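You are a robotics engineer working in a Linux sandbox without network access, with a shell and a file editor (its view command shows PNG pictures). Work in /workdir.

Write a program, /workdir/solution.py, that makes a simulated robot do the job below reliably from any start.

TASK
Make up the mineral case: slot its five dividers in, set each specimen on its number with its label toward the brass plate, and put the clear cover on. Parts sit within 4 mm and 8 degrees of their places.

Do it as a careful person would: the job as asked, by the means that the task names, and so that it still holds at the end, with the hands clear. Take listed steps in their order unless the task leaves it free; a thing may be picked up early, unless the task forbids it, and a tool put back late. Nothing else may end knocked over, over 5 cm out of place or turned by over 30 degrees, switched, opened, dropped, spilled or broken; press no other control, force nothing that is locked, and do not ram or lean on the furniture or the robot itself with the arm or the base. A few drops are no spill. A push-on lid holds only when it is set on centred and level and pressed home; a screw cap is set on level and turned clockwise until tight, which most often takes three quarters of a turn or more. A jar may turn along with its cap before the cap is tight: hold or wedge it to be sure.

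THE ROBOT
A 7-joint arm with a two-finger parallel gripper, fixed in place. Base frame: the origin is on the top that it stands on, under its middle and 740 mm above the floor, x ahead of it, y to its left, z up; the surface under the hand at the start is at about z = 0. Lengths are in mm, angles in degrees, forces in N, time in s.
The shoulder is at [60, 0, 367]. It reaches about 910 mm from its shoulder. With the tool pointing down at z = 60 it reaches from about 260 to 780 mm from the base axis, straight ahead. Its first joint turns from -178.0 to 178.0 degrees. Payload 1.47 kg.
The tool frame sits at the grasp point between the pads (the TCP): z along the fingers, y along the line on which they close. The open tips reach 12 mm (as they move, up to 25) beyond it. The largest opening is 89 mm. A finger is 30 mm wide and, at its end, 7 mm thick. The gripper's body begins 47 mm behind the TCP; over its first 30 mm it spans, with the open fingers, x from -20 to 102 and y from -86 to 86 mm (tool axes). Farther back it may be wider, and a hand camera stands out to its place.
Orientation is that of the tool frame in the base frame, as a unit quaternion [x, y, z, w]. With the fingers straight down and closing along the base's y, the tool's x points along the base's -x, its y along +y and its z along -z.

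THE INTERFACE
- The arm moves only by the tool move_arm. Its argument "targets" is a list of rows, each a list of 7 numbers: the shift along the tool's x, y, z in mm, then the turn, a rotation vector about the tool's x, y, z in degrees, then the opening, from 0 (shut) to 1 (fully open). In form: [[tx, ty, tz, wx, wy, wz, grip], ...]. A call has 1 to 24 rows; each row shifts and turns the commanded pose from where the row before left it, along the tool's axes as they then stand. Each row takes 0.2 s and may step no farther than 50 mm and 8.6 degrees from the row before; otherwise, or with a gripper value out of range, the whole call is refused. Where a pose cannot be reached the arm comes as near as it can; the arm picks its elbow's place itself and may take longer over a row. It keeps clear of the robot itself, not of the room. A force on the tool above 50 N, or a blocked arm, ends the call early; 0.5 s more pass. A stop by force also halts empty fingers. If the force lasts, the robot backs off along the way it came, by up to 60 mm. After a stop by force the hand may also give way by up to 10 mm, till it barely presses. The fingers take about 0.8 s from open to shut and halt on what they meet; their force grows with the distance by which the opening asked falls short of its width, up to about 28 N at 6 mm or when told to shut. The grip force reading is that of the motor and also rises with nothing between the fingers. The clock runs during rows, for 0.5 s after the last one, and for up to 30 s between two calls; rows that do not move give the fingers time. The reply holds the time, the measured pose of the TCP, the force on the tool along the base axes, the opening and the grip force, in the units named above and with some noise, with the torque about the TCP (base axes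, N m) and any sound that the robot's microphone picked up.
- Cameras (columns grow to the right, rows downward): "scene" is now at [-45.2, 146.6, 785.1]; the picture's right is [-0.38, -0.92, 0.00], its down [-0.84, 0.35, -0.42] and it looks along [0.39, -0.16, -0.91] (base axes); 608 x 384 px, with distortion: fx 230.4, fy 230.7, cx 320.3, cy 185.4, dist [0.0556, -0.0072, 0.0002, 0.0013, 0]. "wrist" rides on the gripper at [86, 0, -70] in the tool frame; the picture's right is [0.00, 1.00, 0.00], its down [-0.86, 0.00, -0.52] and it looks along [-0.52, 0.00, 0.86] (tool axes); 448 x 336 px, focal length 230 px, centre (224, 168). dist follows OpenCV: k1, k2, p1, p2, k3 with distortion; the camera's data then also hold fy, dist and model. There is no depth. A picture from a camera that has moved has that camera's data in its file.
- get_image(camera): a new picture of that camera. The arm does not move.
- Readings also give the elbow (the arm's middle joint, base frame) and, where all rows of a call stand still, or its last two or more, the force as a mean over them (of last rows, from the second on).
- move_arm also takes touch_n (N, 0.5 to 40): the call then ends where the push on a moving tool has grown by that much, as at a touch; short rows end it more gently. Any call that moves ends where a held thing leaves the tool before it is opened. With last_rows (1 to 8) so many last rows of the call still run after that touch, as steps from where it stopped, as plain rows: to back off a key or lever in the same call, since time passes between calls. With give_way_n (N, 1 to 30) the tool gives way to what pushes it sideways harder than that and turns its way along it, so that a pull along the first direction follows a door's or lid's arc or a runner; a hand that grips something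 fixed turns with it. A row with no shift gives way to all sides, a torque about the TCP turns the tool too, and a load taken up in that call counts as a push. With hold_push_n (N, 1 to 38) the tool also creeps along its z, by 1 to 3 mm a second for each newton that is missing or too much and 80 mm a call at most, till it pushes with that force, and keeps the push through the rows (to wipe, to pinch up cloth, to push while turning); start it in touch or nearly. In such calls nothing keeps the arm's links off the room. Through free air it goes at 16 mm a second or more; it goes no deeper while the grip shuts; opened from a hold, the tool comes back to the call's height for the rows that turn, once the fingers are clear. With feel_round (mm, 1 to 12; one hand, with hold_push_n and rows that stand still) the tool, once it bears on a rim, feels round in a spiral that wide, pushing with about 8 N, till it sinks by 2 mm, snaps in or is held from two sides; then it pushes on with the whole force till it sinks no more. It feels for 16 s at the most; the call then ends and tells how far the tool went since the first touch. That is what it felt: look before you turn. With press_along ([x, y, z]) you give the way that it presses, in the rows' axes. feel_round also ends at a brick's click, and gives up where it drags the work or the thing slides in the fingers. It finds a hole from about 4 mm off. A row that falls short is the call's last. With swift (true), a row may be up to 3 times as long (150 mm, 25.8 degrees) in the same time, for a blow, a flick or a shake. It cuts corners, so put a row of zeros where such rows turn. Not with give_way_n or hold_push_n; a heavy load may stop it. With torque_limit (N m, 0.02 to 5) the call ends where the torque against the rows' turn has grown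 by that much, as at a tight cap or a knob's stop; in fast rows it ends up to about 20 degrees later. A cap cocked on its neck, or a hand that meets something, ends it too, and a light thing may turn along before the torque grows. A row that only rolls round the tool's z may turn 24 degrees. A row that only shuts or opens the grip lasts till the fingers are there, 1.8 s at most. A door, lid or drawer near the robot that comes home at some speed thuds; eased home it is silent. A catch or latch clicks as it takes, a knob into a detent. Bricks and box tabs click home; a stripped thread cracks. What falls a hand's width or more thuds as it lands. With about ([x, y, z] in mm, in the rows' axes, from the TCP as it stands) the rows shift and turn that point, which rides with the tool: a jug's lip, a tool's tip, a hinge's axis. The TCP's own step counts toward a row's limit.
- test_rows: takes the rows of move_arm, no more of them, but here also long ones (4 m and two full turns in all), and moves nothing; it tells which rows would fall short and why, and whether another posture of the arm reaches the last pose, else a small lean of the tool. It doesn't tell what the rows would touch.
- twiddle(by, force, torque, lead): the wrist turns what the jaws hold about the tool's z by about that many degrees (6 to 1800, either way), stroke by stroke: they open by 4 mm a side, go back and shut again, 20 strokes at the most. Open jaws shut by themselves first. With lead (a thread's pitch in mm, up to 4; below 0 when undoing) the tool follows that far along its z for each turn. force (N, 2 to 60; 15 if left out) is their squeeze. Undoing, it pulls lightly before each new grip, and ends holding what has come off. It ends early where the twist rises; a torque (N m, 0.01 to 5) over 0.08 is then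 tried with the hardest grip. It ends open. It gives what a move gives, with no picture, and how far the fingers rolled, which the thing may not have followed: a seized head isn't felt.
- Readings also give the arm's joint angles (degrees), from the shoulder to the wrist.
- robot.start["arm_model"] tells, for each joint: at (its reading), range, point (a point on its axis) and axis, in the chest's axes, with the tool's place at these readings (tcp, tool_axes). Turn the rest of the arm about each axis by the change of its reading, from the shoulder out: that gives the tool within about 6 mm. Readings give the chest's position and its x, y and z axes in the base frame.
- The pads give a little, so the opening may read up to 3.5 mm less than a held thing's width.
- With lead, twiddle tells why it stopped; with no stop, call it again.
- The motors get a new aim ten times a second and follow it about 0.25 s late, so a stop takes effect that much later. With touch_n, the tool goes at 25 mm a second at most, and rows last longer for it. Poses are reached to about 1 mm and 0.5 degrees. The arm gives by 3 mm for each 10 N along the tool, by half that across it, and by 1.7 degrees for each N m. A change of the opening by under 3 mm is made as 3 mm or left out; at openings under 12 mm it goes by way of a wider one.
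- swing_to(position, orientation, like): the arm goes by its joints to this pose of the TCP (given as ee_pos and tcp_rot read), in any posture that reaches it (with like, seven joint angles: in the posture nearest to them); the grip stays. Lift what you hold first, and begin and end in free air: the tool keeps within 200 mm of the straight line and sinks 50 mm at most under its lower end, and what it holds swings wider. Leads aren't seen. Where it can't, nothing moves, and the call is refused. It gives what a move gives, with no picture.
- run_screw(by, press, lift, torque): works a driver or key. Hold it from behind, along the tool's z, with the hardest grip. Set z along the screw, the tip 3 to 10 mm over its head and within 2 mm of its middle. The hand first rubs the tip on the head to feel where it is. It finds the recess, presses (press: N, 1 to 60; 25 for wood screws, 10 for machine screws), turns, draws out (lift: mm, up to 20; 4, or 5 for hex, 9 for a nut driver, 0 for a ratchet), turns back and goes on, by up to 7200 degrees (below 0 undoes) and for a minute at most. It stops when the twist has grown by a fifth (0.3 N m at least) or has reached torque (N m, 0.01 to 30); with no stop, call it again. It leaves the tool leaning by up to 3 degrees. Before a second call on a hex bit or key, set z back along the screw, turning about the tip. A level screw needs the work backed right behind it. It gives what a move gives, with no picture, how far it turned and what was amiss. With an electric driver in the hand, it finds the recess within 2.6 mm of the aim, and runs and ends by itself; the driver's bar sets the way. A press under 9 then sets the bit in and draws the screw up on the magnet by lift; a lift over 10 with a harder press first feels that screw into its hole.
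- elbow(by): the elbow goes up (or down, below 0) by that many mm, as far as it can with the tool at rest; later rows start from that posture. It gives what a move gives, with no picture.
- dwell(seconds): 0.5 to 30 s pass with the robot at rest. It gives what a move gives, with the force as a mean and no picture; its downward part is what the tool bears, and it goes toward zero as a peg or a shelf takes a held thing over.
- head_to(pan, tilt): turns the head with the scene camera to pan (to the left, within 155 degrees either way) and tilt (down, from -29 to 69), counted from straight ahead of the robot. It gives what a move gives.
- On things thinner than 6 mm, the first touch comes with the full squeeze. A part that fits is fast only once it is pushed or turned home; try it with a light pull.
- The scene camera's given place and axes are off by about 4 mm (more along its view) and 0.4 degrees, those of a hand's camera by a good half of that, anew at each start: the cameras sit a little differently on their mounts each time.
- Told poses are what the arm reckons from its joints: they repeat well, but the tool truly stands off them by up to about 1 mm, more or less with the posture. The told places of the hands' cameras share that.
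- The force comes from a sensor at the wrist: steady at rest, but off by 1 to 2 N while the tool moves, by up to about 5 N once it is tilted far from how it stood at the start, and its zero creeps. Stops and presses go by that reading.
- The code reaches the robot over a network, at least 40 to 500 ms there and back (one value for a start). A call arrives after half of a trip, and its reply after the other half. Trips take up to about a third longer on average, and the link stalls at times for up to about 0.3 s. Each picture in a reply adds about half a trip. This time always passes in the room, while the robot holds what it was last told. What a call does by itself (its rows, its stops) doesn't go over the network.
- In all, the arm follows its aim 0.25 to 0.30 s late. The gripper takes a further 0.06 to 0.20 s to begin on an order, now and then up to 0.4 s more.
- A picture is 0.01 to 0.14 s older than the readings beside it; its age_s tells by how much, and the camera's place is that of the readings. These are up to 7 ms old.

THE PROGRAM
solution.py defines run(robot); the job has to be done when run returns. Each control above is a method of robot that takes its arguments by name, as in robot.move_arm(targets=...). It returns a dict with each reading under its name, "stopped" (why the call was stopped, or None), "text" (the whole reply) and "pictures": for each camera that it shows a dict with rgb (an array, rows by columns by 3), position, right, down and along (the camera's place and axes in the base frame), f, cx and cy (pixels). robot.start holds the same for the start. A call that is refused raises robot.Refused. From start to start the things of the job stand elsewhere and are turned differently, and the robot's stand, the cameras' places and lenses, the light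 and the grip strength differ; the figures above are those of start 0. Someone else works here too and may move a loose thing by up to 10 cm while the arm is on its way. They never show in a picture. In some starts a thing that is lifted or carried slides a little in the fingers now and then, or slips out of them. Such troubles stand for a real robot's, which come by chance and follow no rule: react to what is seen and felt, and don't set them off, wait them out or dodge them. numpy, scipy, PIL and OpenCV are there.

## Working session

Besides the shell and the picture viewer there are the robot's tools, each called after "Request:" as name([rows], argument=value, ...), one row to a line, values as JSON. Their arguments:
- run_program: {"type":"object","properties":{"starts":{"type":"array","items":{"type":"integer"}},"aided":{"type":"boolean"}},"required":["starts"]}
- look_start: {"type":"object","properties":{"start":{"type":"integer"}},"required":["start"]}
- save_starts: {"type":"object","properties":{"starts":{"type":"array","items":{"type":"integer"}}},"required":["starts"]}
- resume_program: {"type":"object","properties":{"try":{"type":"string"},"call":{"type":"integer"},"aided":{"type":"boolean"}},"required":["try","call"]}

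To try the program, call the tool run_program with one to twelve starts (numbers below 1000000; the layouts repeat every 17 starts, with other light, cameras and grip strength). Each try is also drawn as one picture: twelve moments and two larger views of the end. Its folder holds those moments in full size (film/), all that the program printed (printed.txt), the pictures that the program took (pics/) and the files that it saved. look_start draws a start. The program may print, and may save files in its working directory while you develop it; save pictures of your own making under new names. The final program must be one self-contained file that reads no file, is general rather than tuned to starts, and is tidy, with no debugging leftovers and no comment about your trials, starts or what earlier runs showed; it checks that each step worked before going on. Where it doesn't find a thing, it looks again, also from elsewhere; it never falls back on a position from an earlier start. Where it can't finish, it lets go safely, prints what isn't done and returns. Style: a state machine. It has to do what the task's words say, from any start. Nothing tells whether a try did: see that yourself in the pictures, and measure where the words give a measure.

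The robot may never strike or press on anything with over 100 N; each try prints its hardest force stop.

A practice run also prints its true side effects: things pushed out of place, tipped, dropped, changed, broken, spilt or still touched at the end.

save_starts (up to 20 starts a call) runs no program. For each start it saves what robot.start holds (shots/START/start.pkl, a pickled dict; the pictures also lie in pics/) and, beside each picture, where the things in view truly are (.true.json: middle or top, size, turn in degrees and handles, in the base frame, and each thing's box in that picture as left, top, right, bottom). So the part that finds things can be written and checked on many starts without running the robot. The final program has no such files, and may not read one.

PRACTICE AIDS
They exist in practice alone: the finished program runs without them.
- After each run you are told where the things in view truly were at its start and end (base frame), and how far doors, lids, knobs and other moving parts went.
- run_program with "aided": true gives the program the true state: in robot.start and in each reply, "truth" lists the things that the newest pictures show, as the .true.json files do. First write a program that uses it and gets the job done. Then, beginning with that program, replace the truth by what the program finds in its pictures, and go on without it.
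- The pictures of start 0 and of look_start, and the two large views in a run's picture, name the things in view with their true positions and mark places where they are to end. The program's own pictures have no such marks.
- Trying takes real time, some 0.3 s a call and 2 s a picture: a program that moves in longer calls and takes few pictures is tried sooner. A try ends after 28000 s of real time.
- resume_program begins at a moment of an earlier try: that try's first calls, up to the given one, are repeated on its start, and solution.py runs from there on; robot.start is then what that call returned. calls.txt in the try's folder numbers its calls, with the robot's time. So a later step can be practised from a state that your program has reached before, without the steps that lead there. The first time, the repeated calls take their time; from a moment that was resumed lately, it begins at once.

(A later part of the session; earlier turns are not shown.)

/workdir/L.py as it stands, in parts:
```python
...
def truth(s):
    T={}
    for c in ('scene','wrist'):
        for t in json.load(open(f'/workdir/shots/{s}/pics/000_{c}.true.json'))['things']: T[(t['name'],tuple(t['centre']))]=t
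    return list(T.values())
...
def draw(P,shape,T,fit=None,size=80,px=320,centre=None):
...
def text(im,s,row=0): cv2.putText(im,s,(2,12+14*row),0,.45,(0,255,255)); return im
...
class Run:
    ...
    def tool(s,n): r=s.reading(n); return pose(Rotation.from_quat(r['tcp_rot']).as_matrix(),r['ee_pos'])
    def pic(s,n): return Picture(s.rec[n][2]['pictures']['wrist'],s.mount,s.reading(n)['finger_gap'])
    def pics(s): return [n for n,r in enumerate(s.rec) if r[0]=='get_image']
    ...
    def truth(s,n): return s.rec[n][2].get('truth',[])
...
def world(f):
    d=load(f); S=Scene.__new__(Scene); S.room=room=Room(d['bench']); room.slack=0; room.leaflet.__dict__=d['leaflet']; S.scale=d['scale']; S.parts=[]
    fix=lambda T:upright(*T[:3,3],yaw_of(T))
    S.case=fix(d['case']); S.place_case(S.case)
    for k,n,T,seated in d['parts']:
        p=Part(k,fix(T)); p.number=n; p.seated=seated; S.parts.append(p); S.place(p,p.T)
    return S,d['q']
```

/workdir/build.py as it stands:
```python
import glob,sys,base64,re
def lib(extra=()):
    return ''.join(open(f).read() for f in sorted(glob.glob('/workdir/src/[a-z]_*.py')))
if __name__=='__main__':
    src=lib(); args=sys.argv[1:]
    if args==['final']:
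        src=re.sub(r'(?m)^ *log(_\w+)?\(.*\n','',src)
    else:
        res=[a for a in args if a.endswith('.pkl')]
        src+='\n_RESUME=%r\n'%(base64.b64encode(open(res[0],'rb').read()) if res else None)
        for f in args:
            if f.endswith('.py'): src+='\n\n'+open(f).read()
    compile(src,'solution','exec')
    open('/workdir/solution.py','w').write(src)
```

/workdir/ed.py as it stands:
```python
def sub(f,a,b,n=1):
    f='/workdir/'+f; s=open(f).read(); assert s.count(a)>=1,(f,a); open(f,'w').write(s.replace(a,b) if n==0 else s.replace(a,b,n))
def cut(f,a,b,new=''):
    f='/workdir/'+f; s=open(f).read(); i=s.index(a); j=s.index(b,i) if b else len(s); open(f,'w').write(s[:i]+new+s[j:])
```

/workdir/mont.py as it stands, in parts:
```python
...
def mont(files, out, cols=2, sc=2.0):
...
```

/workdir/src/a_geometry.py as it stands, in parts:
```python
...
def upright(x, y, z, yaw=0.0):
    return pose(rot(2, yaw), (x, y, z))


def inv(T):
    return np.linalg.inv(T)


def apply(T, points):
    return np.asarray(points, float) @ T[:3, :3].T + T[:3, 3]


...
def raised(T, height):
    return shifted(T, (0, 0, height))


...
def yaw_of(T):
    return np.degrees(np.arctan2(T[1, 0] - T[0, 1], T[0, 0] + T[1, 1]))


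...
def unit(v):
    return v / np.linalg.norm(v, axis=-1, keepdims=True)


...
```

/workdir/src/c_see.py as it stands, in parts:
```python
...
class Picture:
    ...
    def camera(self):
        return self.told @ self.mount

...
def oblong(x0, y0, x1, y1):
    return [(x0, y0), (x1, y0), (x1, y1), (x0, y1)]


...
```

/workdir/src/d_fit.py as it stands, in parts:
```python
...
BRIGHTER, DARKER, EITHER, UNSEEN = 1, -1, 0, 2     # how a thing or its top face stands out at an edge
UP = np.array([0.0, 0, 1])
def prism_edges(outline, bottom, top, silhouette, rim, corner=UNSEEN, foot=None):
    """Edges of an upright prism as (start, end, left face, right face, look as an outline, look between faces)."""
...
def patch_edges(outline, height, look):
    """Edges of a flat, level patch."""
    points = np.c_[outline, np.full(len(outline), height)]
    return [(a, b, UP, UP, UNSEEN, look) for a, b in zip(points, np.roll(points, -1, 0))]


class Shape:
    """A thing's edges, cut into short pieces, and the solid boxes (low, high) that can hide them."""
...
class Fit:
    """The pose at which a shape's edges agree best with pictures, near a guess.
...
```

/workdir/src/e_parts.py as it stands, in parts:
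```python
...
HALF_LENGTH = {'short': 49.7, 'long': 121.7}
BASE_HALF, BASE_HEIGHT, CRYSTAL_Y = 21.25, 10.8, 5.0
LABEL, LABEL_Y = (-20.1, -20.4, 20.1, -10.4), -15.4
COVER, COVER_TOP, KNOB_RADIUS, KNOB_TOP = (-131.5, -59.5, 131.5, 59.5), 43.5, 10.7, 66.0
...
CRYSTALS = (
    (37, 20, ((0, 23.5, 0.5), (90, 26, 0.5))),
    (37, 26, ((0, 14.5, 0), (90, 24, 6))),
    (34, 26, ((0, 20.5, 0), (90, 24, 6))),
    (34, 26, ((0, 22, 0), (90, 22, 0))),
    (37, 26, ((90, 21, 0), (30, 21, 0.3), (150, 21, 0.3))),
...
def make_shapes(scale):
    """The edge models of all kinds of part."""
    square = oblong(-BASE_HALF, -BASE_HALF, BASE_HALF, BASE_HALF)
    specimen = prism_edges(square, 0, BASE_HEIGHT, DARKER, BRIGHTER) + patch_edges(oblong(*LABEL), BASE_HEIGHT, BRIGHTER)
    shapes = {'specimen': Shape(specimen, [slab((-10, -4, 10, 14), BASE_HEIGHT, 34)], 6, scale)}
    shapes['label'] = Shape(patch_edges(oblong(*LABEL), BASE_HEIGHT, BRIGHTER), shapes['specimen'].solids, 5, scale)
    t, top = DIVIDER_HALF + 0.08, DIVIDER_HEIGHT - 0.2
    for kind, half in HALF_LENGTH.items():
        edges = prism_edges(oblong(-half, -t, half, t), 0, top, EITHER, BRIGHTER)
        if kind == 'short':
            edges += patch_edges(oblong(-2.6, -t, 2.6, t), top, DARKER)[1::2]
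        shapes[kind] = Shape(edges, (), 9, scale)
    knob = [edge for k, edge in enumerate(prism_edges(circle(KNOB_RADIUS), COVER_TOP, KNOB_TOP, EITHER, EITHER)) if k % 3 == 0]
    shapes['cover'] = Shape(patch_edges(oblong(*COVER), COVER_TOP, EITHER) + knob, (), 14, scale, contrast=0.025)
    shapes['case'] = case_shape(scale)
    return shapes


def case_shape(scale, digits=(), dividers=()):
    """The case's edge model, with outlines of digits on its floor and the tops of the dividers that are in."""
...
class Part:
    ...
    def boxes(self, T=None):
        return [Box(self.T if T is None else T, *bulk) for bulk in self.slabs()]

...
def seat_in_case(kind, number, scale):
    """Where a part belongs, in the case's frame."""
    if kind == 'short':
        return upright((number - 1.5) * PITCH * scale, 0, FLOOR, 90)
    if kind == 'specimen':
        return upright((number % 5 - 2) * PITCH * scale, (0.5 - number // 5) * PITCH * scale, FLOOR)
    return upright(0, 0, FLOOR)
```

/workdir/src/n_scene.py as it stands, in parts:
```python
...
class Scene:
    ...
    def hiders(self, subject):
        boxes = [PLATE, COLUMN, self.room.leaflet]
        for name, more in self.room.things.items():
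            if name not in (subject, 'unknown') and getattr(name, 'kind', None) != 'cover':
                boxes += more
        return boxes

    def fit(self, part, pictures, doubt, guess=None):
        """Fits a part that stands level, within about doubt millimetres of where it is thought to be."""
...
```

```bash
cd /workdir && awk '$1>=109 && $1<=136' runs/019_start102/trace.txt | grep -v get_image | cut -c1-190; tail -22 runs/019_start102/log.txt | cut -c1-220
```

```text
109 swing_to 198.4 [453.7, -7.9, 79.5] q [-31, 38, 30, 114, -17, 64, -162] F [-1.0, -0.1, -0.3] [0.01, -0.11, 0.0] gap 14.7 0.1  
111 move_arm 202.0 [432.4, -4.6, 41.0] q [-31, 41, 29, 118, -19, 57, -160] F [-0.5, -0.5, -0.2] [0.07, -0.05, -0.02] gap 14.7 0.1  
112 move_arm 203.4 [426.4, -3.8, 32.8] q [-31, 42, 28, 119, -20, 56, -160] F [-0.8, -0.4, -0.1] [0.05, -0.09, -0.02] gap 14.7 0.1  
114 move_arm 205.4 [426.3, -3.8, 32.8] q [-31, 42, 28, 119, -20, 56, -160] F [-0.9, -0.4, -0.1] [0.06, -0.1, -0.02] gap 2.8 19.4  
116 move_arm 208.1 [425.5, -3.8, 90.5] q [-34, 33, 32, 122, -16, 62, -162] F [-0.6, -0.6, -0.1] [0.09, -0.08, -0.03] gap 2.8 18.9  
118 swing_to 210.5 [240.8, 1.4, 90.9] q [-76, 16, 69, 160, -21, 47, -162] F [-0.3, -0.7, 0.0] [0.09, -0.04, -0.03] gap 2.8 19.7  
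120 move_arm 212.3 [240.7, 1.4, 90.7] q [-75, 16, 68, 160, -21, 48, -162] F [-0.5, -0.6, -0.3] [0.09, -0.04, -0.02] gap 3.1 19.4  
121 move_arm 215.0 [241.6, 1.7, 55.2] q [-62, 26, 51, 158, -34, 43, -153] F [-0.7, -0.6, -0.2] [0.09, -0.08, -0.03] gap 3.1 19.5  
122 move_arm 216.1 [240.3, 2.1, 55.2] q [-62, 26, 51, 158, -34, 43, -153] F [-0.7, -0.6, 0.0] [0.07, -0.09, -0.02] gap 3.1 19.3  
123 move_arm 217.1 [240.5, 1.9, 53.9] q [-62, 26, 51, 158, -35, 43, -152] F [-0.5, -0.7, 0.0] [0.09, -0.07, -0.04] gap 3.1 19.6  
125 move_arm 220.2 [241.4, 1.6, 41.2] q [-58, 29, 46, 156, -38, 42, -150] F [-0.5, -0.3, 0.1] [0.07, -0.05, -0.02] gap 3.1 19.1 stopped in row 9: the force on the tool changed by as much as 
127 move_arm 222.2 [240.5, 1.9, 66.5] q [-66, 23, 56, 158, -30, 44, -155] F [-0.3, -0.7, -0.2] [0.11, -0.03, -0.04] gap 3.1 18.9  
129 move_arm 224.4 [241.1, 1.6, 55.1] q [-62, 26, 51, 158, -34, 42, -153] F [-0.4, -0.5, -0.1] [0.07, -0.05, -0.02] gap 3.1 19.2  
130 move_arm 225.4 [241.3, 1.4, 55.2] q [-62, 26, 51, 157, -34, 43, -153] F [-0.4, -0.5, 0.1] [0.06, -0.07, -0.03] gap 2.8 19.6  
131 move_arm 226.5 [240.2, 2.2, 54.2] q [-62, 26, 51, 158, -34, 43, -153] F [-0.5, -0.7, 0.2] [0.08, -0.08, -0.05] gap 2.8 18.6  
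132 move_arm 227.6 [241.3, 1.6, 55.2] q [-62, 26, 51, 157, -34, 43, -153] F [-1.1, -0.5, -0.1] [0.06, -0.14, -0.03] gap 2.8 19.2  
134 move_arm 230.7 [241.5, 1.0, 41.6] q [-59, 29, 46, 157, -38, 41, -150] F [-0.8, -0.6, -0.1] [0.06, -0.08, -0.03] gap 3.1 19.2 stopped in row 9: the force on the tool changed by as much as
136 move_arm 232.7 [240.5, 0.9, 66.5] q [-66, 22, 56, 159, -30, 43, -156] F [-0.7, -0.3, 0.3] [0.02, -0.11, 0.0] gap 3.1 19.2  
[905] no route [ -3.5 -23.2   1.1 161.5   4.2  51.5  14.7] [   7.1  -27.6  -10.5  144.9    3.    86.1 -162. ]
[905] no route [ -3.5 -23.2   1.1 161.5   4.2  51.5  14.7] [  -5.4  -31.6   -7.1  148.3    8.2   85.2 -153. ]
[907] no route [-11.7 -24.9  -3.3 147.8   3.   66.3  23.8] [ 13.  -30.6   7.6 134.1  -5.   99.7 159. ]
[907] no route [-11.7 -24.9  -3.3 147.8   3.   66.3  23.8] [   2.9  -29.8   -6.2  133.5    4.5  100.  -162. ]
[907] no route [-11.7 -24.9  -3.3 147.8   3.   66.3  23.8] [  -4.3  -34.1   -7.5  136.8    8.2   98.8 -150. ]
[909] SETBACK the case is gone [409.9 -36.9 344.1]
[909] STATE recover the cover
[910] STATE carry the cover
[911] STATE aim the cover
[912]   hold 0.76 33 [-0.6 -0.2  0.1  0.   0.  -0.2] slid 0.75 32 [-0.6 -0.2  0.1  0.   0.  -0.2] gap 22.00 err None then None
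[912]   case 0.34 184 [ 0.4  0.  -0.5 -0.  -0.   0. ] far 0.34 [ 0.4  0.  -0.5 -0.  -0.   0. ] err [ 0.7 -0.1 -0.  -0.1]
[912] no route [  2.5 -21.2   4.2 172.2   5.2  45.2   2.9] [  -0.5  -21.3  -12.1  158.3    8.2   64.8 -156. ]
[912] no route [  2.5 -21.2   4.2 172.2   5.2  45.2   2.9] [ 23.8 -22.    6.3 159.2 -11.2  64.9 156. ]
[912] no route [  2.5 -21.2   4.2 172.2   5.2  45.2   2.9] [  4.9 -18.2  17.  155.2  -3.3  65.9 162. ]
[912] no route [  2.5 -21.2   4.2 172.2   5.2  45.2   2.9] [ 33.7 -29.    4.5 164.8 -16.2  63.9 147. ]
[914] no route [ -2.3 -23.2  -0.4 161.6   3.7  51.4  14.8] [ 16.1 -27.9   5.6 145.4  -5.5  86.1 162. ]
[914] no route [ -2.3 -23.2  -0.4 161.6   3.7  51.4  14.8] [   7.1  -27.6  -10.5  144.9    3.    86.1 -162. ]
[914] no route [ -2.3 -23.2  -0.4 161.6   3.7  51.4  14.8] [  -5.4  -31.6   -7.1  148.3    8.2   85.2 -153. ]
[916] no route [-10.5 -25.2  -4.4 148.1   2.4  66.1  24.4] [ 13.  -30.6   7.6 134.1  -5.   99.7 159. ]
[916] no route [-10.5 -25.2  -4.4 148.1   2.4  66.1  24.4] [   2.9  -29.8   -6.2  133.5    4.5  100.  -162. ]
[916] no route [-10.5 -25.2  -4.4 148.1   2.4  66.1  24.4] [  -4.3  -34.1   -7.5  136.8    8.2   98.8 -150. ]
[918] SETBACK the case is gone [409.9 -36.8 343.6]
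```

```bash
cd /workdir && awk -F'[][]' '$2>=398 && $2<=500' runs/019_start106/log.txt | cut -c1-230 | grep -v -E "STATE|entry|case" | head -42; grep -E "plan|down" runs/019_start106/log.txt | cut -c1-120 | head -30
```

```text
[402]   between 0.65 20 [ 0.1 -0.2 -0.1 -0.   0.   0.1] err [ 1.3 -0.5  0.3  0.3  0.   0. ]
[403]   closed 21.50 21.50 [-0.5 -0.5 -0.3] [ 0.2 -0.4 -0.1]
[404]   on table 0.74 21 [ 0.5 -0.2 -0.1 -0.   0.  -0.1] err [ 0.6 -0.7  0.3  0.   0.   0. ]
[406]   hold 0.80 21 [ 0.5 -0.1 -0.1 -0.  -1.4 -0.1] slid 0.84 21 [ 1.1 -0.1 -1.2  0.4 -3.3  0.2] gap 21.50 err [ 0.2 -0.8  0.3 -0.   0.6  1. ] then [ 0.3 -0.5  0.2  0.   0.8  1. ]
[408]   hold 0.59 21 [-0.2 -0.3  0.   0.2  0.5 -0.2] slid 0.60 21 [-0.6 -0.3  0.7  0.1  2.  -0.3] gap 21.50 err [-1.1  1.2  0.3 -0.5  0.2  0. ] then [-0.8  1.2  0.3 -0.5  0.7  0. ]
[415]   down (0, 0) [-0.2 -0.  17.7] [-0.5 -0.5 -0.2] [ 0.  -0.1 -0. ] 21.50
[416]   blocked err [-0.8  1.5 -0.1 -0.5  0.4  1. ]
[418]   hold 0.72 21 [ 0.4 -0.3 -0.1 -0.1 -0.6  0.2] slid 0.73 21 [ 0.9 -0.3 -1.   0.4 -2.   0.6] gap 21.50 err [-1.   1.7  0.8 -0.5  0.4  1. ] then [-0.7  1.3  0.9 -0.7  1.   1. ]
[424]   down (0, 0) [ 0.  -0.8 16.4] [-0.7 -0.7 -0.3] [ 0.1 -0.1 -0. ] 21.50
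[425]   blocked err [-0.9  1.7  0.6 -0.6  0.3  2. ]
[427]   hold 0.75 21 [ 0.2  0.1 -0.4 -0.4 -0.6  0.5] slid 0.77 21 [ 0.8  0.1 -1.5  0.2 -2.   0.8] gap 21.50 err [-0.2  1.9  0.7 -0.5  0.4  1. ] then [-0.4  1.6  1.1 -0.8  1.   1. ]
[433]   down (1.2, 0) [ 0.4  0.7 17. ] [-0.6 -0.3 -0.4] [ 0.  -0.1 -0. ] 21.50
[434]   blocked err [-0.7  1.2 -0.7  0.5  0.5  4. ]
[436]   hold 0.61 21 [ 0.3 -0.5 -0.8 -0.1  1.5  0.1] slid 0.66 21 [-0.2 -0.5  0.   0.3  5.4  0.3] gap 21.50 err [-0.6  2.1 -0.3  0.5  0.3  4. ] then [-0.2  1.3  0.3  0.5  1.2  4. ]
[442]   down (-1.2, 0) [-1.6 -0.9 15.7] [-0.3 -0.7 -0.4] [ 0.1 -0.1 -0. ] 21.50
[443]   blocked err [-0.3  1.8 -0.1  0.5  0.2  6. ]
[445]   hold 0.67 21 [ 0.3 -0.3 -1.  -0.3  2.3  0. ] slid 0.70 21 [ 0.5 -0.3 -1.4 -0.2  3.   0.2] gap 21.50 err [-0.6  1.9  0.3  0.5  0.2  6. ] then [-0.4  0.9  1.1  0.5  2.5  6. ]
[451]   down (0, 1.2) [-0.1  0.8 15.5] [-0.5 -0.3  0.4] [ 0.  -0.1 -0. ] 21.50
[452]   blocked err [-0.8  2.  -0.3  0.3  0.2  6. ]
[454]   hold 0.70 21 [ 0.2 -0.5 -1.1  0.   2.7 -0.2] slid 0.73 21 [ 0.3 -0.6 -1.3  0.4  4.   0.2] gap 21.50 err [-0.8  1.6  0.1  0.3  0.2  6. ] then [-0.4  0.6  1.   0.5  2.9  6. ]
[460]   down (0, -1.2) [-0.2 -1.  15.2] [-0.4 -0.1  1.1] [-0. -0. -0.] 21.50
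[461]   blocked err [-0.6  1.7 -0.5 -0.2  0.4  6. ]
[463]   hold 0.68 21 [ 0.2 -0.7 -1.3 -0.2  2.9 -0.1] slid 0.72 21 [ 0.5 -0.8 -1.7 -0.2  3.7  0. ] gap 21.50 err [-1.3  2.4 -0.5 -0.2  0.4  6. ] then [-0.7  1.3  0.5  0.   2.6  6. ]
[469]   down (2.3, 0) [ 2.6  0.2 18.3] [ 0.2 -0.5 -0.2] [0. 0. 0.] 21.50
[470]   blocked err [-0.3  1.8 -0.4 -0.2  0.6  4. ]
[472]   hold 0.62 21 [ 0.1 -0.2 -0.9 -0.7  1.1  0.6] slid 0.66 21 [ 0.1 -0.1 -1.1 -0.2  2.4  0.7] gap 21.50 err [-0.9  1.6 -0.3 -0.3  0.1  4. ] then [-0.8  1.   0.5 -0.6  1.4  4. ]
[478]   down (-2.3, 0) [-2.4  0.2 15.9] [-0.1 -0.5 -0.1] [ 0. -0.  0.] 21.50
[479]   blocked err [-0.7  1.5 -0.8 -0.2  0.   4. ]
[481]   hold 0.64 21 [-0.4 -0.4 -1.3 -0.5  1.2  0.4] slid 0.67 21 [ 0.2 -0.5 -2.3 -0.3  0.2  0.7] gap 21.50 err [-1.   1.8 -0.9 -0.3  0.1  3. ] then [-0.8  1.5  0.4 -0.5  1.3  3. ]
[487]   down (1.3, 1.3) [ 1.3  0.6 16. ] [ 0.1 -0.2  0.4] [ 0.  -0.1  0. ] 21.50
[488]   blocked err [-0.7  1.3 -0.8 -0.5  0.5  3. ]
[490]   hold 0.66 21 [-0.4 -0.1 -1.4 -0.5  1.3  0.2] slid 0.69 21 [ 0.3 -0.2 -2.5 -0.3  0.5  0.4] gap 21.50 err [-0.9  1.6 -1.1 -0.6  0.4  3. ] then [-0.9  1.3  0.3 -0.6  1.1  3. ]
[496]   down (-1.3, -1.3) [-1.5 -2.   0.2] [-0.1 -0.3  0.2] [-0. -0.  0.] 21.50
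[499]   seat specimen 9 (corundum) 0.75 10 [-0.4 -1.1  0.4 -0.  -0.  -0.9] None err [-1.2  0.1  0.3  0.6  0.   0. ]
[499] plan specimen 10 (diamond) ((0, 5.0), 0, -20, 13.8) 9.29 True
[64] plan a short divider ((0, 0), 0, 0, 8) 0.87 True
[79] STATE set_down a short divider
[85]   down (0, 0) [-0.7  0.4 -0.1] [-0.2 -0.2 -0.2] [ 0.  -0.1  0. ] 2.80
[88] plan a short divider ((0, 0), 0, 0, 8) 1.45 True
[103] STATE set_down a short divider
[110]   down (0, 0) [ 0.6  0.3 -0.1] [-0.7  0.  -0.6] [-0.  -0.1  0. ] 2.80
[113] plan a short divider ((0, 0), 0, 10, 8) 3.41 True
[128] STATE set_down a short divider
[132]   down (0, 0) [ 0.1 -0.1 -0.3] [ 0.2 -0.2  0.1] [ 0. -0.  0.] 3.20
[135] plan a short divider ((0, 0), 0, 10, 8) 4.90 True
[150] STATE set_down a short divider
[157]   down (0, 0) [ 0.2 -0.5 -0.4] [ 0.1 -0.5 -0.1] [ 0.  -0.1 -0.1] 2.80
[160] plan a long divider ((-48.0, 0), 0, 0, 8) 2.05 True
[175] STATE set_down a long divider
[179]   down (0, 0) [ 0.1 -0.1  7.4] [-0.5 -0.4  0. ] [ 0.1 -0.1  0. ] 2.80
[188]   down (0, 0) [-0.8 -0.2 -0. ] [-0.7 -0.2 -0.1] [ 0.  -0.1  0. ] 2.80
[195] plan specimen 1 (talc) ((0, 5.0), 90, -20, 16.7) 7.89 True
[210] STATE set_down specimen 1 (talc)
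[217]   down (0, 0) [ 0.4 -0.9  2.1] [-0.2 -0.3 -0.2] [ 0.1 -0.   0. ] 26.00
[220] plan specimen 2 (gypsum) ((0, 5.0), 0, 0, 13.8) 1.40 True
[233] STATE set_down specimen 2 (gypsum)
[240]   down (0, 0) [-0.2 -0.1 -0.1] [ 0.  -0.9 -0.2] [0.1 0.  0. ] 14.50
[243] plan specimen 3 (calcite) ((0, 5.0), 0, -10, 13.8) 1.46 True
[258] STATE set_down specimen 3 (calcite)
[265]   down (0, 0) [ 0.3  0.1 -0.1] [-0.6 -0.8  0.1] [ 0.1 -0.1 -0. ] 20.50
[268] plan specimen 4 (fluorite) ((0, 5.0), 0, -20, 13.8) 3.57 True
[283] STATE set_down specimen 4 (fluorite)
[290]   down (0, 0) [-0.9  0.  -0.3] [-0.8 -0.8  0.4] [ 0.1 -0.1 -0. ] 22.00
[293] plan specimen 5 (apatite) ((0, 5.0), 330, -20, 13.8) 3.49 True
[308] STATE set_down specimen 5 (apatite)
```

```bash
cd /workdir && awk -F'[][]' '$2>=395 && $2<=500' runs/019_start106/log.txt | cut -c1-200 | grep -E "plan|case|standoff" | head -8; awk '$1>=407 && $1<=425' runs/019_start106/trace.txt | grep -v get_image | cut -c1-150; cat > v1.py <<'E'
from L import *
R=Run('019_start106')
ims=[]
for n in (408,414,416,425):
    P=R.pic(n); ims.append(text(np.uint8(255*(P.rgb[:,:,::-1]/255)**.8).copy(),str(n)))
mont(ims,'view/a.png',2,1.5)
E
cat mont.py; python3 v1.py
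```

```text
[396]   standoff 0.64 43 [ 1.3 -1.2  0.1 -0.   0.  -0.1] err [ 1.3 -0.3  0.3  0.2  0.   0. ]
[408]   case 0.62 229 [ 1.5  0.2 -0.  -0.  -0.   0.1] far 0.62 [ 1.5  0.2 -0.  -0.  -0.   0.1] err [-0.1 -1.4  0.8  0.5]
[418]   case 0.58 186 [-0.1 -0.3 -0.1 -0.  -0.   0. ] far 0.58 [-0.1 -0.3 -0.1 -0.  -0.   0.1] err [ 0.  -1.1  0.7  0.6]
[427]   case 0.57 187 [ 0.2 -0.   0.1 -0.  -0.   0. ] far 0.57 [ 0.2 -0.   0.1 -0.  -0.   0. ] err [-0.1 -1.   0.9  0.6]
[436]   case 0.57 185 [-0.2 -0.1 -0.1 -0.  -0.   0. ] far 0.57 [-0.2 -0.1 -0.1 -0.  -0.   0. ] err [ 0.  -1.   0.6  0.6]
[445]   case 0.56 193 [-0.   0.2 -0.  -0.  -0.  -0. ] far 0.55 [-0.   0.2 -0.  -0.  -0.  -0. ] err [ 0.1 -1.2  0.7  0.6]
[454]   case 0.57 190 [-0.1 -0.1 -0.  -0.  -0.   0.1] far 0.56 [-0.1 -0.2 -0.  -0.  -0.   0.1] err [ 0.2 -1.1  0.8  0.6]
[463]   case 0.56 190 [ 0.1 -0.2  0.1 -0.  -0.   0. ] far 0.56 [ 0.1 -0.2  0.1 -0.  -0.   0. ] err [ 0.1 -0.9  0.8  0.7]
407 swing_to 631.2 [227.3, -138.1, 92.8] q [-4, -2, -44, 166, 26, 32, 21] F [-0.6, -1.0, 0.0] [0.08, -0.12, -0.02] gap 21.5 22.8  
409 move_arm 632.9 [227.0, -139.6, 92.7] q [-4, -1, -44, 166, 26, 32, 20] F [-0.4, -0.7, -0.2] [0.05, -0.09, -0.01] gap 21.5 23.2  
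410 move_arm 635.3 [226.1, -138.0, 62.2] q [-2, 12, -40, 163, 49, 31, 3] F [-0.5, -0.4, -0.4] [0.03, -0.07, -0.02] gap 21.5 23.3  
411 move_arm 636.4 [226.0, -138.0, 62.3] q [-2, 12, -40, 163, 49, 31, 3] F [-0.5, -0.5, -0.3] [0.04, -0.08, -0.02] gap 21.5 23.3  
412 move_arm 637.4 [226.2, -139.1, 62.2] q [-2, 12, -40, 163, 50, 31, 2] F [-0.6, -0.6, -0.1] [0.03, -0.1, -0.03] gap 21.5 23.0  
413 move_arm 638.4 [226.2, -139.5, 62.0] q [-2, 12, -40, 162, 50, 32, 2] F [-0.6, -0.8, 0.0] [0.06, -0.1, -0.02] gap 21.5 22.5  
415 move_arm 640.5 [226.5, -139.0, 58.3] q [-3, 14, -39, 162, 52, 32, 1] F [-0.5, -0.5, -0.2] [0.03, -0.09, -0.02] gap 21.5 23.4 stopped in row 4: the
417 move_arm 642.1 [226.3, -138.8, 74.2] q [-1, 7, -44, 164, 42, 32, 8] F [-0.3, -0.6, -0.1] [0.04, -0.07, -0.01] gap 21.5 22.7  
419 move_arm 644.4 [227.0, -138.8, 62.1] q [-2, 12, -40, 163, 50, 31, 2] F [-0.6, -0.5, 0.0] [0.01, -0.11, -0.02] gap 21.5 22.1  
420 move_arm 645.6 [226.4, -137.9, 63.1] q [-2, 12, -40, 163, 49, 31, 4] F [-0.4, -0.6, -0.3] [0.05, -0.07, -0.01] gap 21.5 23.0  
421 move_arm 646.6 [226.7, -139.4, 61.5] q [-2, 12, -40, 163, 50, 31, 3] F [-0.3, -0.4, -0.3] [0.02, -0.07, -0.02] gap 21.5 22.7  
422 move_arm 647.7 [225.3, -138.1, 61.8] q [-2, 12, -40, 163, 50, 31, 2] F [-0.7, -0.7, -0.4] [0.07, -0.11, -0.03] gap 21.5 22.9  
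424 move_arm 650.0 [226.3, -137.5, 57.1] q [-3, 13, -38, 163, 53, 31, 0] F [-0.7, -0.7, -0.3] [0.07, -0.12, -0.03] gap 21.5 22.5 stopped in row 5: the
import sys, cv2, numpy as np
def mont(files, out, cols=2, sc=2.0):
    ims=[cv2.imread(f) if isinstance(f,str) else f for f in files]
    ims=[cv2.resize(i,None,fx=sc,fy=sc,interpolation=cv2.INTER_CUBIC) for i in ims]
    h=max(i.shape[0] for i in ims); w=max(i.shape[1] for i in ims)
    rows=(len(ims)+cols-1)//cols
    M=np.zeros((rows*h,cols*w,3),np.uint8)
    for k,i in enumerate(ims):
        M[k//cols*h:k//cols*h+i.shape[0],k%cols*w:k%cols*w+i.shape[1]]=i
    cv2.imwrite(out,M)
if __name__=='__main__':
    mont(sys.argv[4:],sys.argv[1],int(sys.argv[2]),float(sys.argv[3]))
```

View /workdir/view/a.png

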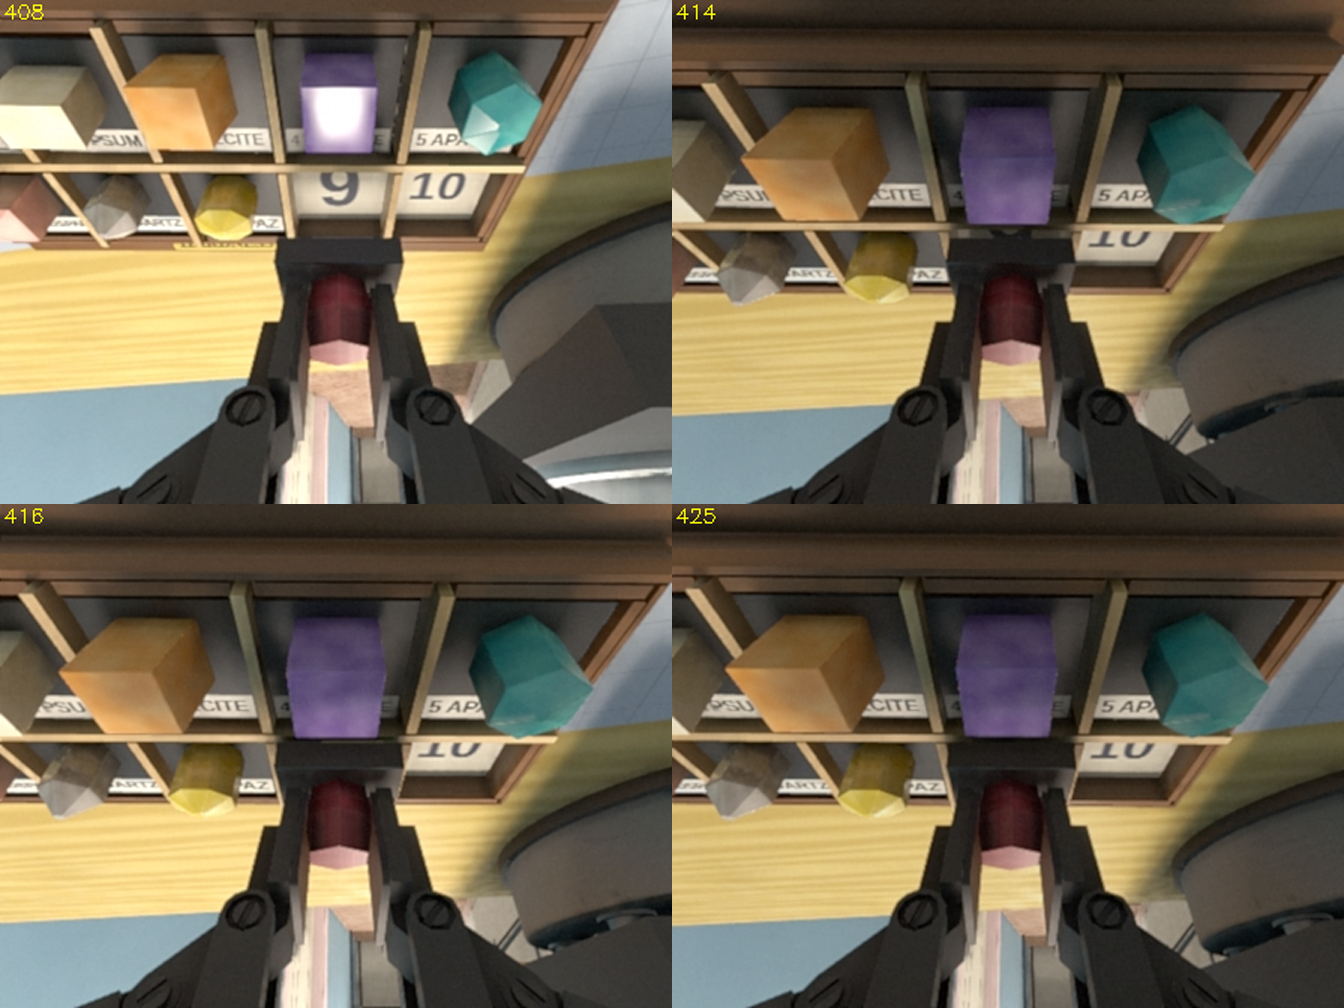

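```bash
cd /workdir && cat > t18.py <<'E'
from L import *
def tr(R,n,key):
    c=[t for t in R.truth(n) if key in t['name']]
    return c[0] if c else None
def episodes(R):
    L=[(int(m[1]),m[2]) for m in re.finditer(r'(?m)^\[(\d+)\] +(.*)',R.log)]
    ep=None
    for n,s in L:
        if s.startswith('plan '):
            if ep: yield ep
            ep=dict(plan=s,n=n,table=[],entry=[],blocked=[],case=[],hold=[],down=[],between=[],standoff=[])
        elif ep:
            for k,w in (('table','on table'),('entry','entry'),('blocked','blocked'),('case','case'),('hold','hold'),('down','down'),('between','between'),('standoff','standoff')):
                if s.startswith(w): ep[k].append(n)
    if ep: yield ep
if __name__=='__main__':
  for d in sys.argv[1:]:
    R=Run(d); out=[]
    for ep in episodes(R):
        m=re.match(r'plan specimen (\d+) \((\w+)\) \(\(0, 5.0\), (\S+), (\S+),',ep['plan'])
        if not m or not ep['entry'] or not ep['case'] or 'False' in ep['plan']: continue
        num,key=int(m[1])-1,m[2]
        S,_=world(R.d+'/state%04d.pkl'%ep['n']); S.shapes=make_shapes(S.scale); S.digits=R.st['digits']
        part=[p for p in S.parts if p.kind=='specimen' and p.number==num][0]
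        sh=S.shapes['specimen']; cs=case_shape(S.scale,S.digits,[p for p in S.parts if p.seated and p.kind in HALF_LENGTH])
        T=S.fit(part,[R.pic(ep['standoff'][0])],2.0).T; nt=ep['table'][0]; part.T=T
        T0=S.fit(part,[R.pic(nt)],1.0).T
        T1=Fit(sh,T0,[R.pic(nt)],(1,1,1,0,0,1),hiders=S.hiders(part)).T
        del S.room.things[part]
        na,ne=ep['case'][0],ep['entry'][0]
        if na>ne: continue
        mv=R.tool(ne)@inv(R.tool(nt)); Pe=R.pic(ne)
        hid=S.hiders('case')
        C0=Fit(cs,S.case,[R.pic(na)],(1,1,.15,0,0,.3),hiders=hid+part.boxes(R.tool(na)@inv(R.tool(nt))@T0)).T; C0=upright(*C0[:2,3],S.case[2,3],yaw_of(C0))
        seat=seat_in_case('specimen',num,S.scale)
        f=Fit(cs,C0,[Pe],(1,1,1,.3,.3,.3),pivot=raised(C0@seat,18),hiders=hid+part.boxes(mv@T0)); C1=f.T
        g=Fit(sh,mv@T1,[Pe],(1,1,1,1,1,1),pivot=raised(mv@T1,10),hiders=S.hiders(part)); T2=g.T
        tp,tc=tr(R,ne,key),tr(R,ne,'mineral case')
        head=unit((Pe.camera[:3,2]*(1,1,0))); A=np.array([head,np.cross(UP,head),UP])
        def rel(T,C):
            Tt=upright(*tc['centre'],yaw_of(C))@upright(0,6,-9.5)
            return A@(apply(T,(0,0,CRYSTALS[num][0]/2))-tp['centre']-(apply(C,seat[:3,3])-apply(Tt,seat[:3,3])))
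        r=[rel(mv@T0,C0),rel(mv@T1,C1),rel(T2,C1)]; out.append(r)
        print(key[:5],m[3],m[4],*[np.round(x,1) for x in r],'dz',round((T1-T0)[2,3],1),np.round(f.move,1)[:5])
    print('mean',*np.round(np.mean(out,0),1),'sd',*np.round(np.std(out,0),1))
E
python3 t18.py 019_start106 019_start102; grep cal runs/019_start106/log.txt | head -2;  grep felt runs/019_start106/log.txt
```

```text
talc 90 -20 [-0.   0.4 -0. ] [-0.1  0.3  1.2] [-1.2  0.9  1.9] dz 1.2 [-0.1 -0.6 -0.  -0.   0.1]
gypsu 0 0 [ 0.6 -0.8 -0.1] [ 0.9 -0.5 -0.2] [ 0.2 -0.6  0.3] dz -0.2 [-0.4 -0.5 -0.1  0.1 -0.2]
calci 0 -10 [ 0.8 -1.5 -0. ] [ 0.7 -0.7  0.1] [ 0.7 -0.8  0.4] dz 0.1 [-0.1 -0.9  0.   0.1 -0.3]
fluor 0 -20 [ 2.5 -1.7 -1.3] [ 2.6 -1.8 -0.3] [ 1.6 -0.7  0.2] dz 0.4 [-0.3  0.3 -0.6 -0.2 -0.1]
apati 330 -20 [ 0.6 -1.  -0.7] [-0.   0.1 -0.2] [0.1 0.3 0.2] dz 0.2 [-0.5 -0.6 -0.3  0.1 -0.5]
felds 270 0 [ 1.4  0.  -0. ] [1.2 0.2 0.2] [1.  0.  0.5] dz -0.7 [-0.2 -0.8 -0.8 -0.2 -0.4]
quart 330 -20 [ 1.7 -1.2 -0.7] [ 0.8 -0.9  0.4] [ 1.4 -0.7  0.2] dz 0.5 [ 0.4 -0.5 -0.6 -0.1 -0.3]
topaz 0 -10 [ 0.9 -0.9 -0.4] [ 1.3 -0.6 -0.4] [ 0.7 -0.   0.3] dz 0.0 [-0.5 -0.3  0.  -0.  -0.1]
corun 270 -20 [ 2.3  1.1 -1.1] [ 1.7  1.3 -1.6] [ 1.4  0.6 -0.7] dz -0.3 [-0.2 -0.5  0.1 -0.2 -0.4]
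diamo 0 -20 [ 1.5 -0.8 -0.5] [ 1.5 -0.3  0.4] [0.3 0.1 1.7] dz 0.2 [-0.  -0.7 -0.8  0.1  0.3]
mean [ 1.2 -0.6 -0.5] [ 1.1 -0.3 -0. ] [ 0.6 -0.1  0.5] sd [0.8 0.8 0.4] [0.8 0.8 0.7] [0.8 0.6 0.7]
talc 0 -20 [ 0.5 -0.  -0. ] [0.3 0.4 0.8] [0.6 0.4 0.3] dz -0.2 [ 0.5 -0.2 -1.  -0.   0.3]
fluor 0 -30 [ 0.2 -0.6  0. ] [ 0.1 -0.5  0.6] [ 1.  -0.7  0.5] dz -0.1 [ 0.1 -0.2 -0.7  0.1 -0.2]
apati 270 -10 [0.6 0.2 3.8] [1.1 0.8 3.5] [0.3 0.1 1.6] dz -1.0 [-0.6 -0.2 -0.7 -0.1 -0.1]
felds 90 10 [-0.1 -0.3 -0.3] [-0.2 -0.1  0.5] [0.7 0.1 0.5] dz 0.5 [ 0.2 -0.1 -0.3  0.2 -0. ]
quart 270 -20 [ 1.3 -0.3 -0.3] [ 1.3 -0.1 -0.1] [ 1.5 -0.9 -0.1] dz -0.5 [-0.2 -0.3 -0.7 -0.1 -0.2]
topaz 270 -20 [ 1.5  0.4 -0.5] [ 1.8 -0.2 -0.5] [ 2.  -0.  -0.3] dz -0.6 [ 0.4 -0.  -0.6 -0.  -0.3]
corun 90 30 [ 0.5 -0.7 -0.2] [ 0.2 -0.5  0.8] [ 0.3 -0.3  1. ] dz 1.0 [ 0.2  0.3 -0.1 -0.2  0.1]
gypsu 0 -10 [ 1.4 -0.4 -0.7] [ 0.1 -0.4  0.3] [-0.6 -0.2  0.6] dz -0.1 [ 1.4 -0.1 -1.1 -0.2  0. ]
calci 180 10 [ 0.3  0.3 -0.3] [ 0.5  0.4 -0.6] [ 1.3  0.8 -1.8] dz -0.6 [ 0.   0.1 -0.2 -0.   0. ]
diamo 270 -20 [ 1.8 -0.4 -0.4] [ 4.7 -0.5 -0.4] [ 4.3 -0.1  0.2] dz -0.8 [ 0.1  2.5 -0.8 -0.3  0.2]
mean [ 0.8 -0.2  0.1] [ 1.  -0.1  0.5] [ 1.1 -0.1  0.2] sd [0.6 0.4 1.3] [1.4 0.4 1.1] [1.3 0.5 0.9]
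[15] cal [-0.5  1.2  0.8] [ 273.5 -155.4   -8.3] 176.63 1.0026
[64] cal [-0.5  1.3  0.3] [ 273.5 -155.4   -7.7] 176.64 1.0025
[63] felt -7.70 seen -8.29 [-0.2  0.1 -0.4] 18.00
```

```bash
cd /workdir && cat > v2.py <<'E'
from t18 import *
R=Run('019_start106')
print({t['name']:t['size'] for n in R.pics()[:20] for t in R.truth(n)})
ims=[]
for ep in episodes(R):
    m=re.match(r'plan specimen (\d+) \((\w+)\) \(\(0, 5.0\), (\S+), (\S+),',ep['plan'])
    if not m or m[2] not in('talc','fluorite','corundum','apatite','feldspar','gypsum'): continue
    num=int(m[1])-1
    S,_=world(R.d+'/state%04d.pkl'%ep['n']); S.shapes=make_shapes(S.scale)
    part=[p for p in S.parts if p.kind=='specimen' and p.number==num][0]
    T=S.fit(part,[R.pic(ep['standoff'][0])],2.0).T; nt=ep['table'][0]; part.T=T
    P=R.pic(nt); f=S.fit(part,[P],1.0)
    P.rgb=255*(P.rgb/255)**.7
    ims.append(text(draw(P,S.shapes['specimen'],f.T,f,size=130,px=430),m[2]+m[4]))
mont(ims,'view/a.png',3,1)
E
python3 v2.py
```

```text
{'mineral case': [273.0, 141.0, 19.0], 'short divider': [99.0, 3.0, 18.0], 'long divider': [243.0, 3.0, 18.0], 'talc specimen': [42.0, 42.0, 37.0], 'gypsum specimen': [42.0, 42.0, 37.0], 'calcite specimen': [42.0, 42.0, 34.0], 'fluorite specimen': [42.0, 42.0, 34.0], 'apatite specimen': [42.0, 42.0, 37.0], 'feldspar specimen': [42.0, 42.0, 37.0], 'quartz specimen': [42.0, 42.0, 39.0], 'topaz specimen': [42.0, 42.0, 38.0], 'corundum specimen': [42.0, 42.0, 36.0], 'diamond specimen': [42.0, 42.0, 34.0]}
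```

View /workdir/view/a.png

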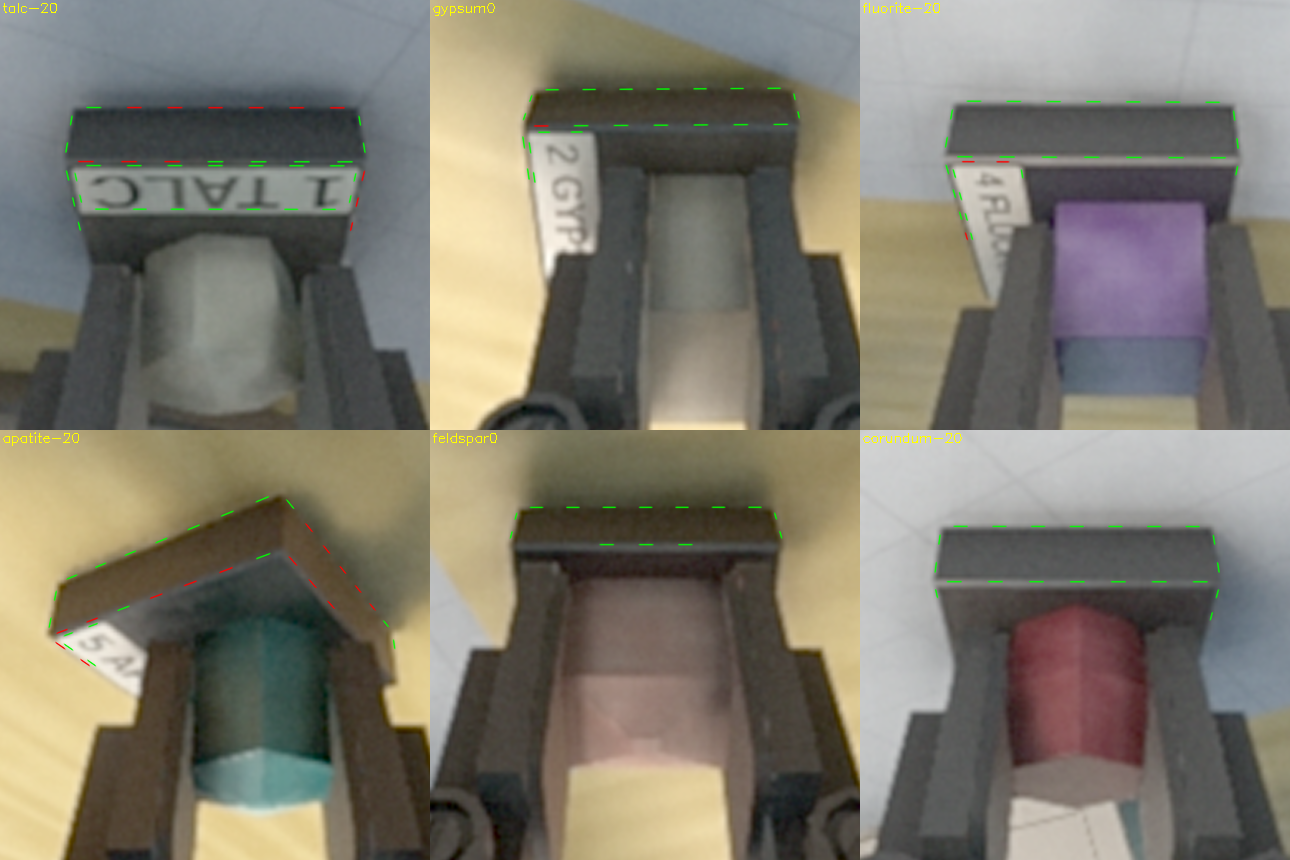

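```bash
cd /workdir && python3 - <<'E'
from ed import *
sub('src/e_parts.py',"BASE_HALF, BASE_HEIGHT, CRYSTAL_Y = 21.25, 10.8, 5.0\nLABEL, LABEL_Y = (-20.1, -20.4, 20.1, -10.4), -15.4","BASE_HALF, BASE_HEIGHT, BASE_CHAMFER, CRYSTAL_Y = 21.0, 12.0, 1.0, 5.0\nLABEL, LABEL_Y = (-20.0, -20.0, 20.0, -10.0), -15.0")
sub('src/e_parts.py',"specimen = prism_edges(square, 0, BASE_HEIGHT, DARKER, BRIGHTER) + patch_edges(oblong(*LABEL), BASE_HEIGHT, BRIGHTER)","label = patch_edges(oblong(*LABEL), BASE_HEIGHT, BRIGHTER)\n    specimen = prism_edges(square, 0, BASE_HEIGHT - BASE_CHAMFER, DARKER, BRIGHTER) + label")
sub('src/e_parts.py',"Shape(patch_edges(oblong(*LABEL), BASE_HEIGHT, BRIGHTER), shapes","Shape(label, shapes")
E
python3 t18.py 019_start106 019_start102
```

```text
talc 90 -20 [-1.1  0.3 -0. ] [-0.9  0.2  0.4] [-1.2  0.5  0.6] dz 0.3 [-0.1 -0.6 -0.  -0.   0.1]
gypsu 0 0 [ 0.1 -0.9 -0.1] [ 0.2 -0.6  0.3] [-0.7 -0.9  1. ] dz 0.2 [-0.4 -0.5 -0.1  0.1 -0.2]
calci 0 -10 [ 0.2 -1.7 -0. ] [-0.1 -0.8  0.4] [ 0.1 -1.1  0.6] dz 0.4 [-0.1 -0.9  0.   0.1 -0.3]
fluor 0 -20 [ 1.9 -1.8 -1.3] [ 1.8 -1.9 -0.1] [ 1.2 -1.1  0.1] dz 0.6 [-0.3  0.3 -0.6 -0.2 -0.1]
apati 330 -20 [ 0.1 -0.9 -0.7] [-0.2  0.2 -0.6] [ 1.8 -0.9 -1.3] dz -0.2 [-0.5 -0.6 -0.3  0.1 -0.5]
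felds 270 0 [ 0.9  0.  -0. ] [0.5 0.2 0.7] [0.1 0.1 1.4] dz -0.0 [-0.1 -0.9 -0.7 -0.2 -0.4]
quart 330 -20 [ 1.3 -1.1 -0.7] [ 0.6 -0.9 -0.1] [-0.1 -0.2  0.7] dz 0.1 [ 0.3 -0.5 -0.5 -0.1 -0.3]
topaz 0 -10 [ 0.3 -1.  -0.4] [ 0.5 -0.7  0.1] [-0.5 -0.2  1. ] dz 0.5 [-0.5 -0.3  0.  -0.  -0.1]
corun 270 -20 [ 1.6  1.1 -1.1] [ 0.7  1.3 -1.1] [0.1 0.6 0.1] dz 0.1 [-0.2 -0.5  0.1 -0.2 -0.4]
diamo 0 -20 [ 0.8 -1.  -0.5] [ 0.7 -0.5  0.6] [-0.7 -0.2  1.8] dz 0.3 [-0.  -0.7 -0.8  0.1  0.3]
mean [ 0.6 -0.7 -0.5] [ 0.4 -0.4  0. ] [ 0.  -0.3  0.6] sd [0.8 0.9 0.4] [0.7 0.8 0.5] [0.9 0.6 0.8]
talc 0 -20 [-0.2 -0.2 -0. ] [-0.4  0.3  1. ] [-0.4  0.2  0.5] dz -0.1 [ 0.5 -0.2 -1.  -0.   0.3]
fluor 0 -30 [-0.3 -0.3  0. ] [-0.4 -0.2  0.7] [ 0.3 -0.5  0.7] dz 0.0 [ 0.1 -0.2 -0.7  0.1 -0.2]
apati 270 -10 [0.  0.2 3.8] [0.2 0.8 4. ] [-0.8  0.1  2.4] dz -0.4 [-0.6 -0.1 -0.7 -0.1 -0.1]
felds 90 10 [-0.8 -0.2 -0.3] [-0.8 -0.   0. ] [-0.6  0.1  0.9] dz 0.0 [ 0.2 -0.1 -0.3  0.2 -0. ]
quart 270 -20 [ 0.6 -0.3 -0.3] [ 0.3 -0.1  0.3] [-1.6 -0.5 -2.5] dz 0.0 [-0.2 -0.3 -0.6 -0.1 -0.2]
topaz 270 -20 [ 0.9  0.3 -0.3] [ 0.9 -0.2  0.3] [ 1.4 -0.1  0.6] dz 0.0 [ 0.4 -0.  -0.6 -0.  -0.3]
corun 90 30 [-0.  -0.7 -0.2] [-0.3 -0.4  0.7] [-0.3 -0.7  0.7] dz 0.8 [ 0.2  0.3 -0.1 -0.2  0.1]
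gypsu 0 -10 [ 0.9 -0.6 -0.7] [-0.5 -0.6  0.5] [-1.2 -0.4  0.6] dz 0.1 [ 1.4 -0.1 -1.1 -0.2  0. ]
calci 180 10 [-0.1  0.4 -0.3] [-0.2  0.5  0.1] [-1.   0.9 -2. ] dz 0.2 [ 0.   0.1 -0.2 -0.   0. ]
diamo 270 -20 [ 1.2 -0.4 -0.4] [ 3.8 -0.4  0.1] [ 3.1 -0.1  0.7] dz -0.3 [ 0.1  2.5 -0.8 -0.3  0.2]
mean [ 0.2 -0.2  0.1] [ 0.3 -0.   0.8] [-0.1 -0.1  0.3] sd [0.6 0.4 1.2] [1.3 0.4 1.1] [1.3 0.4 1.4]
```

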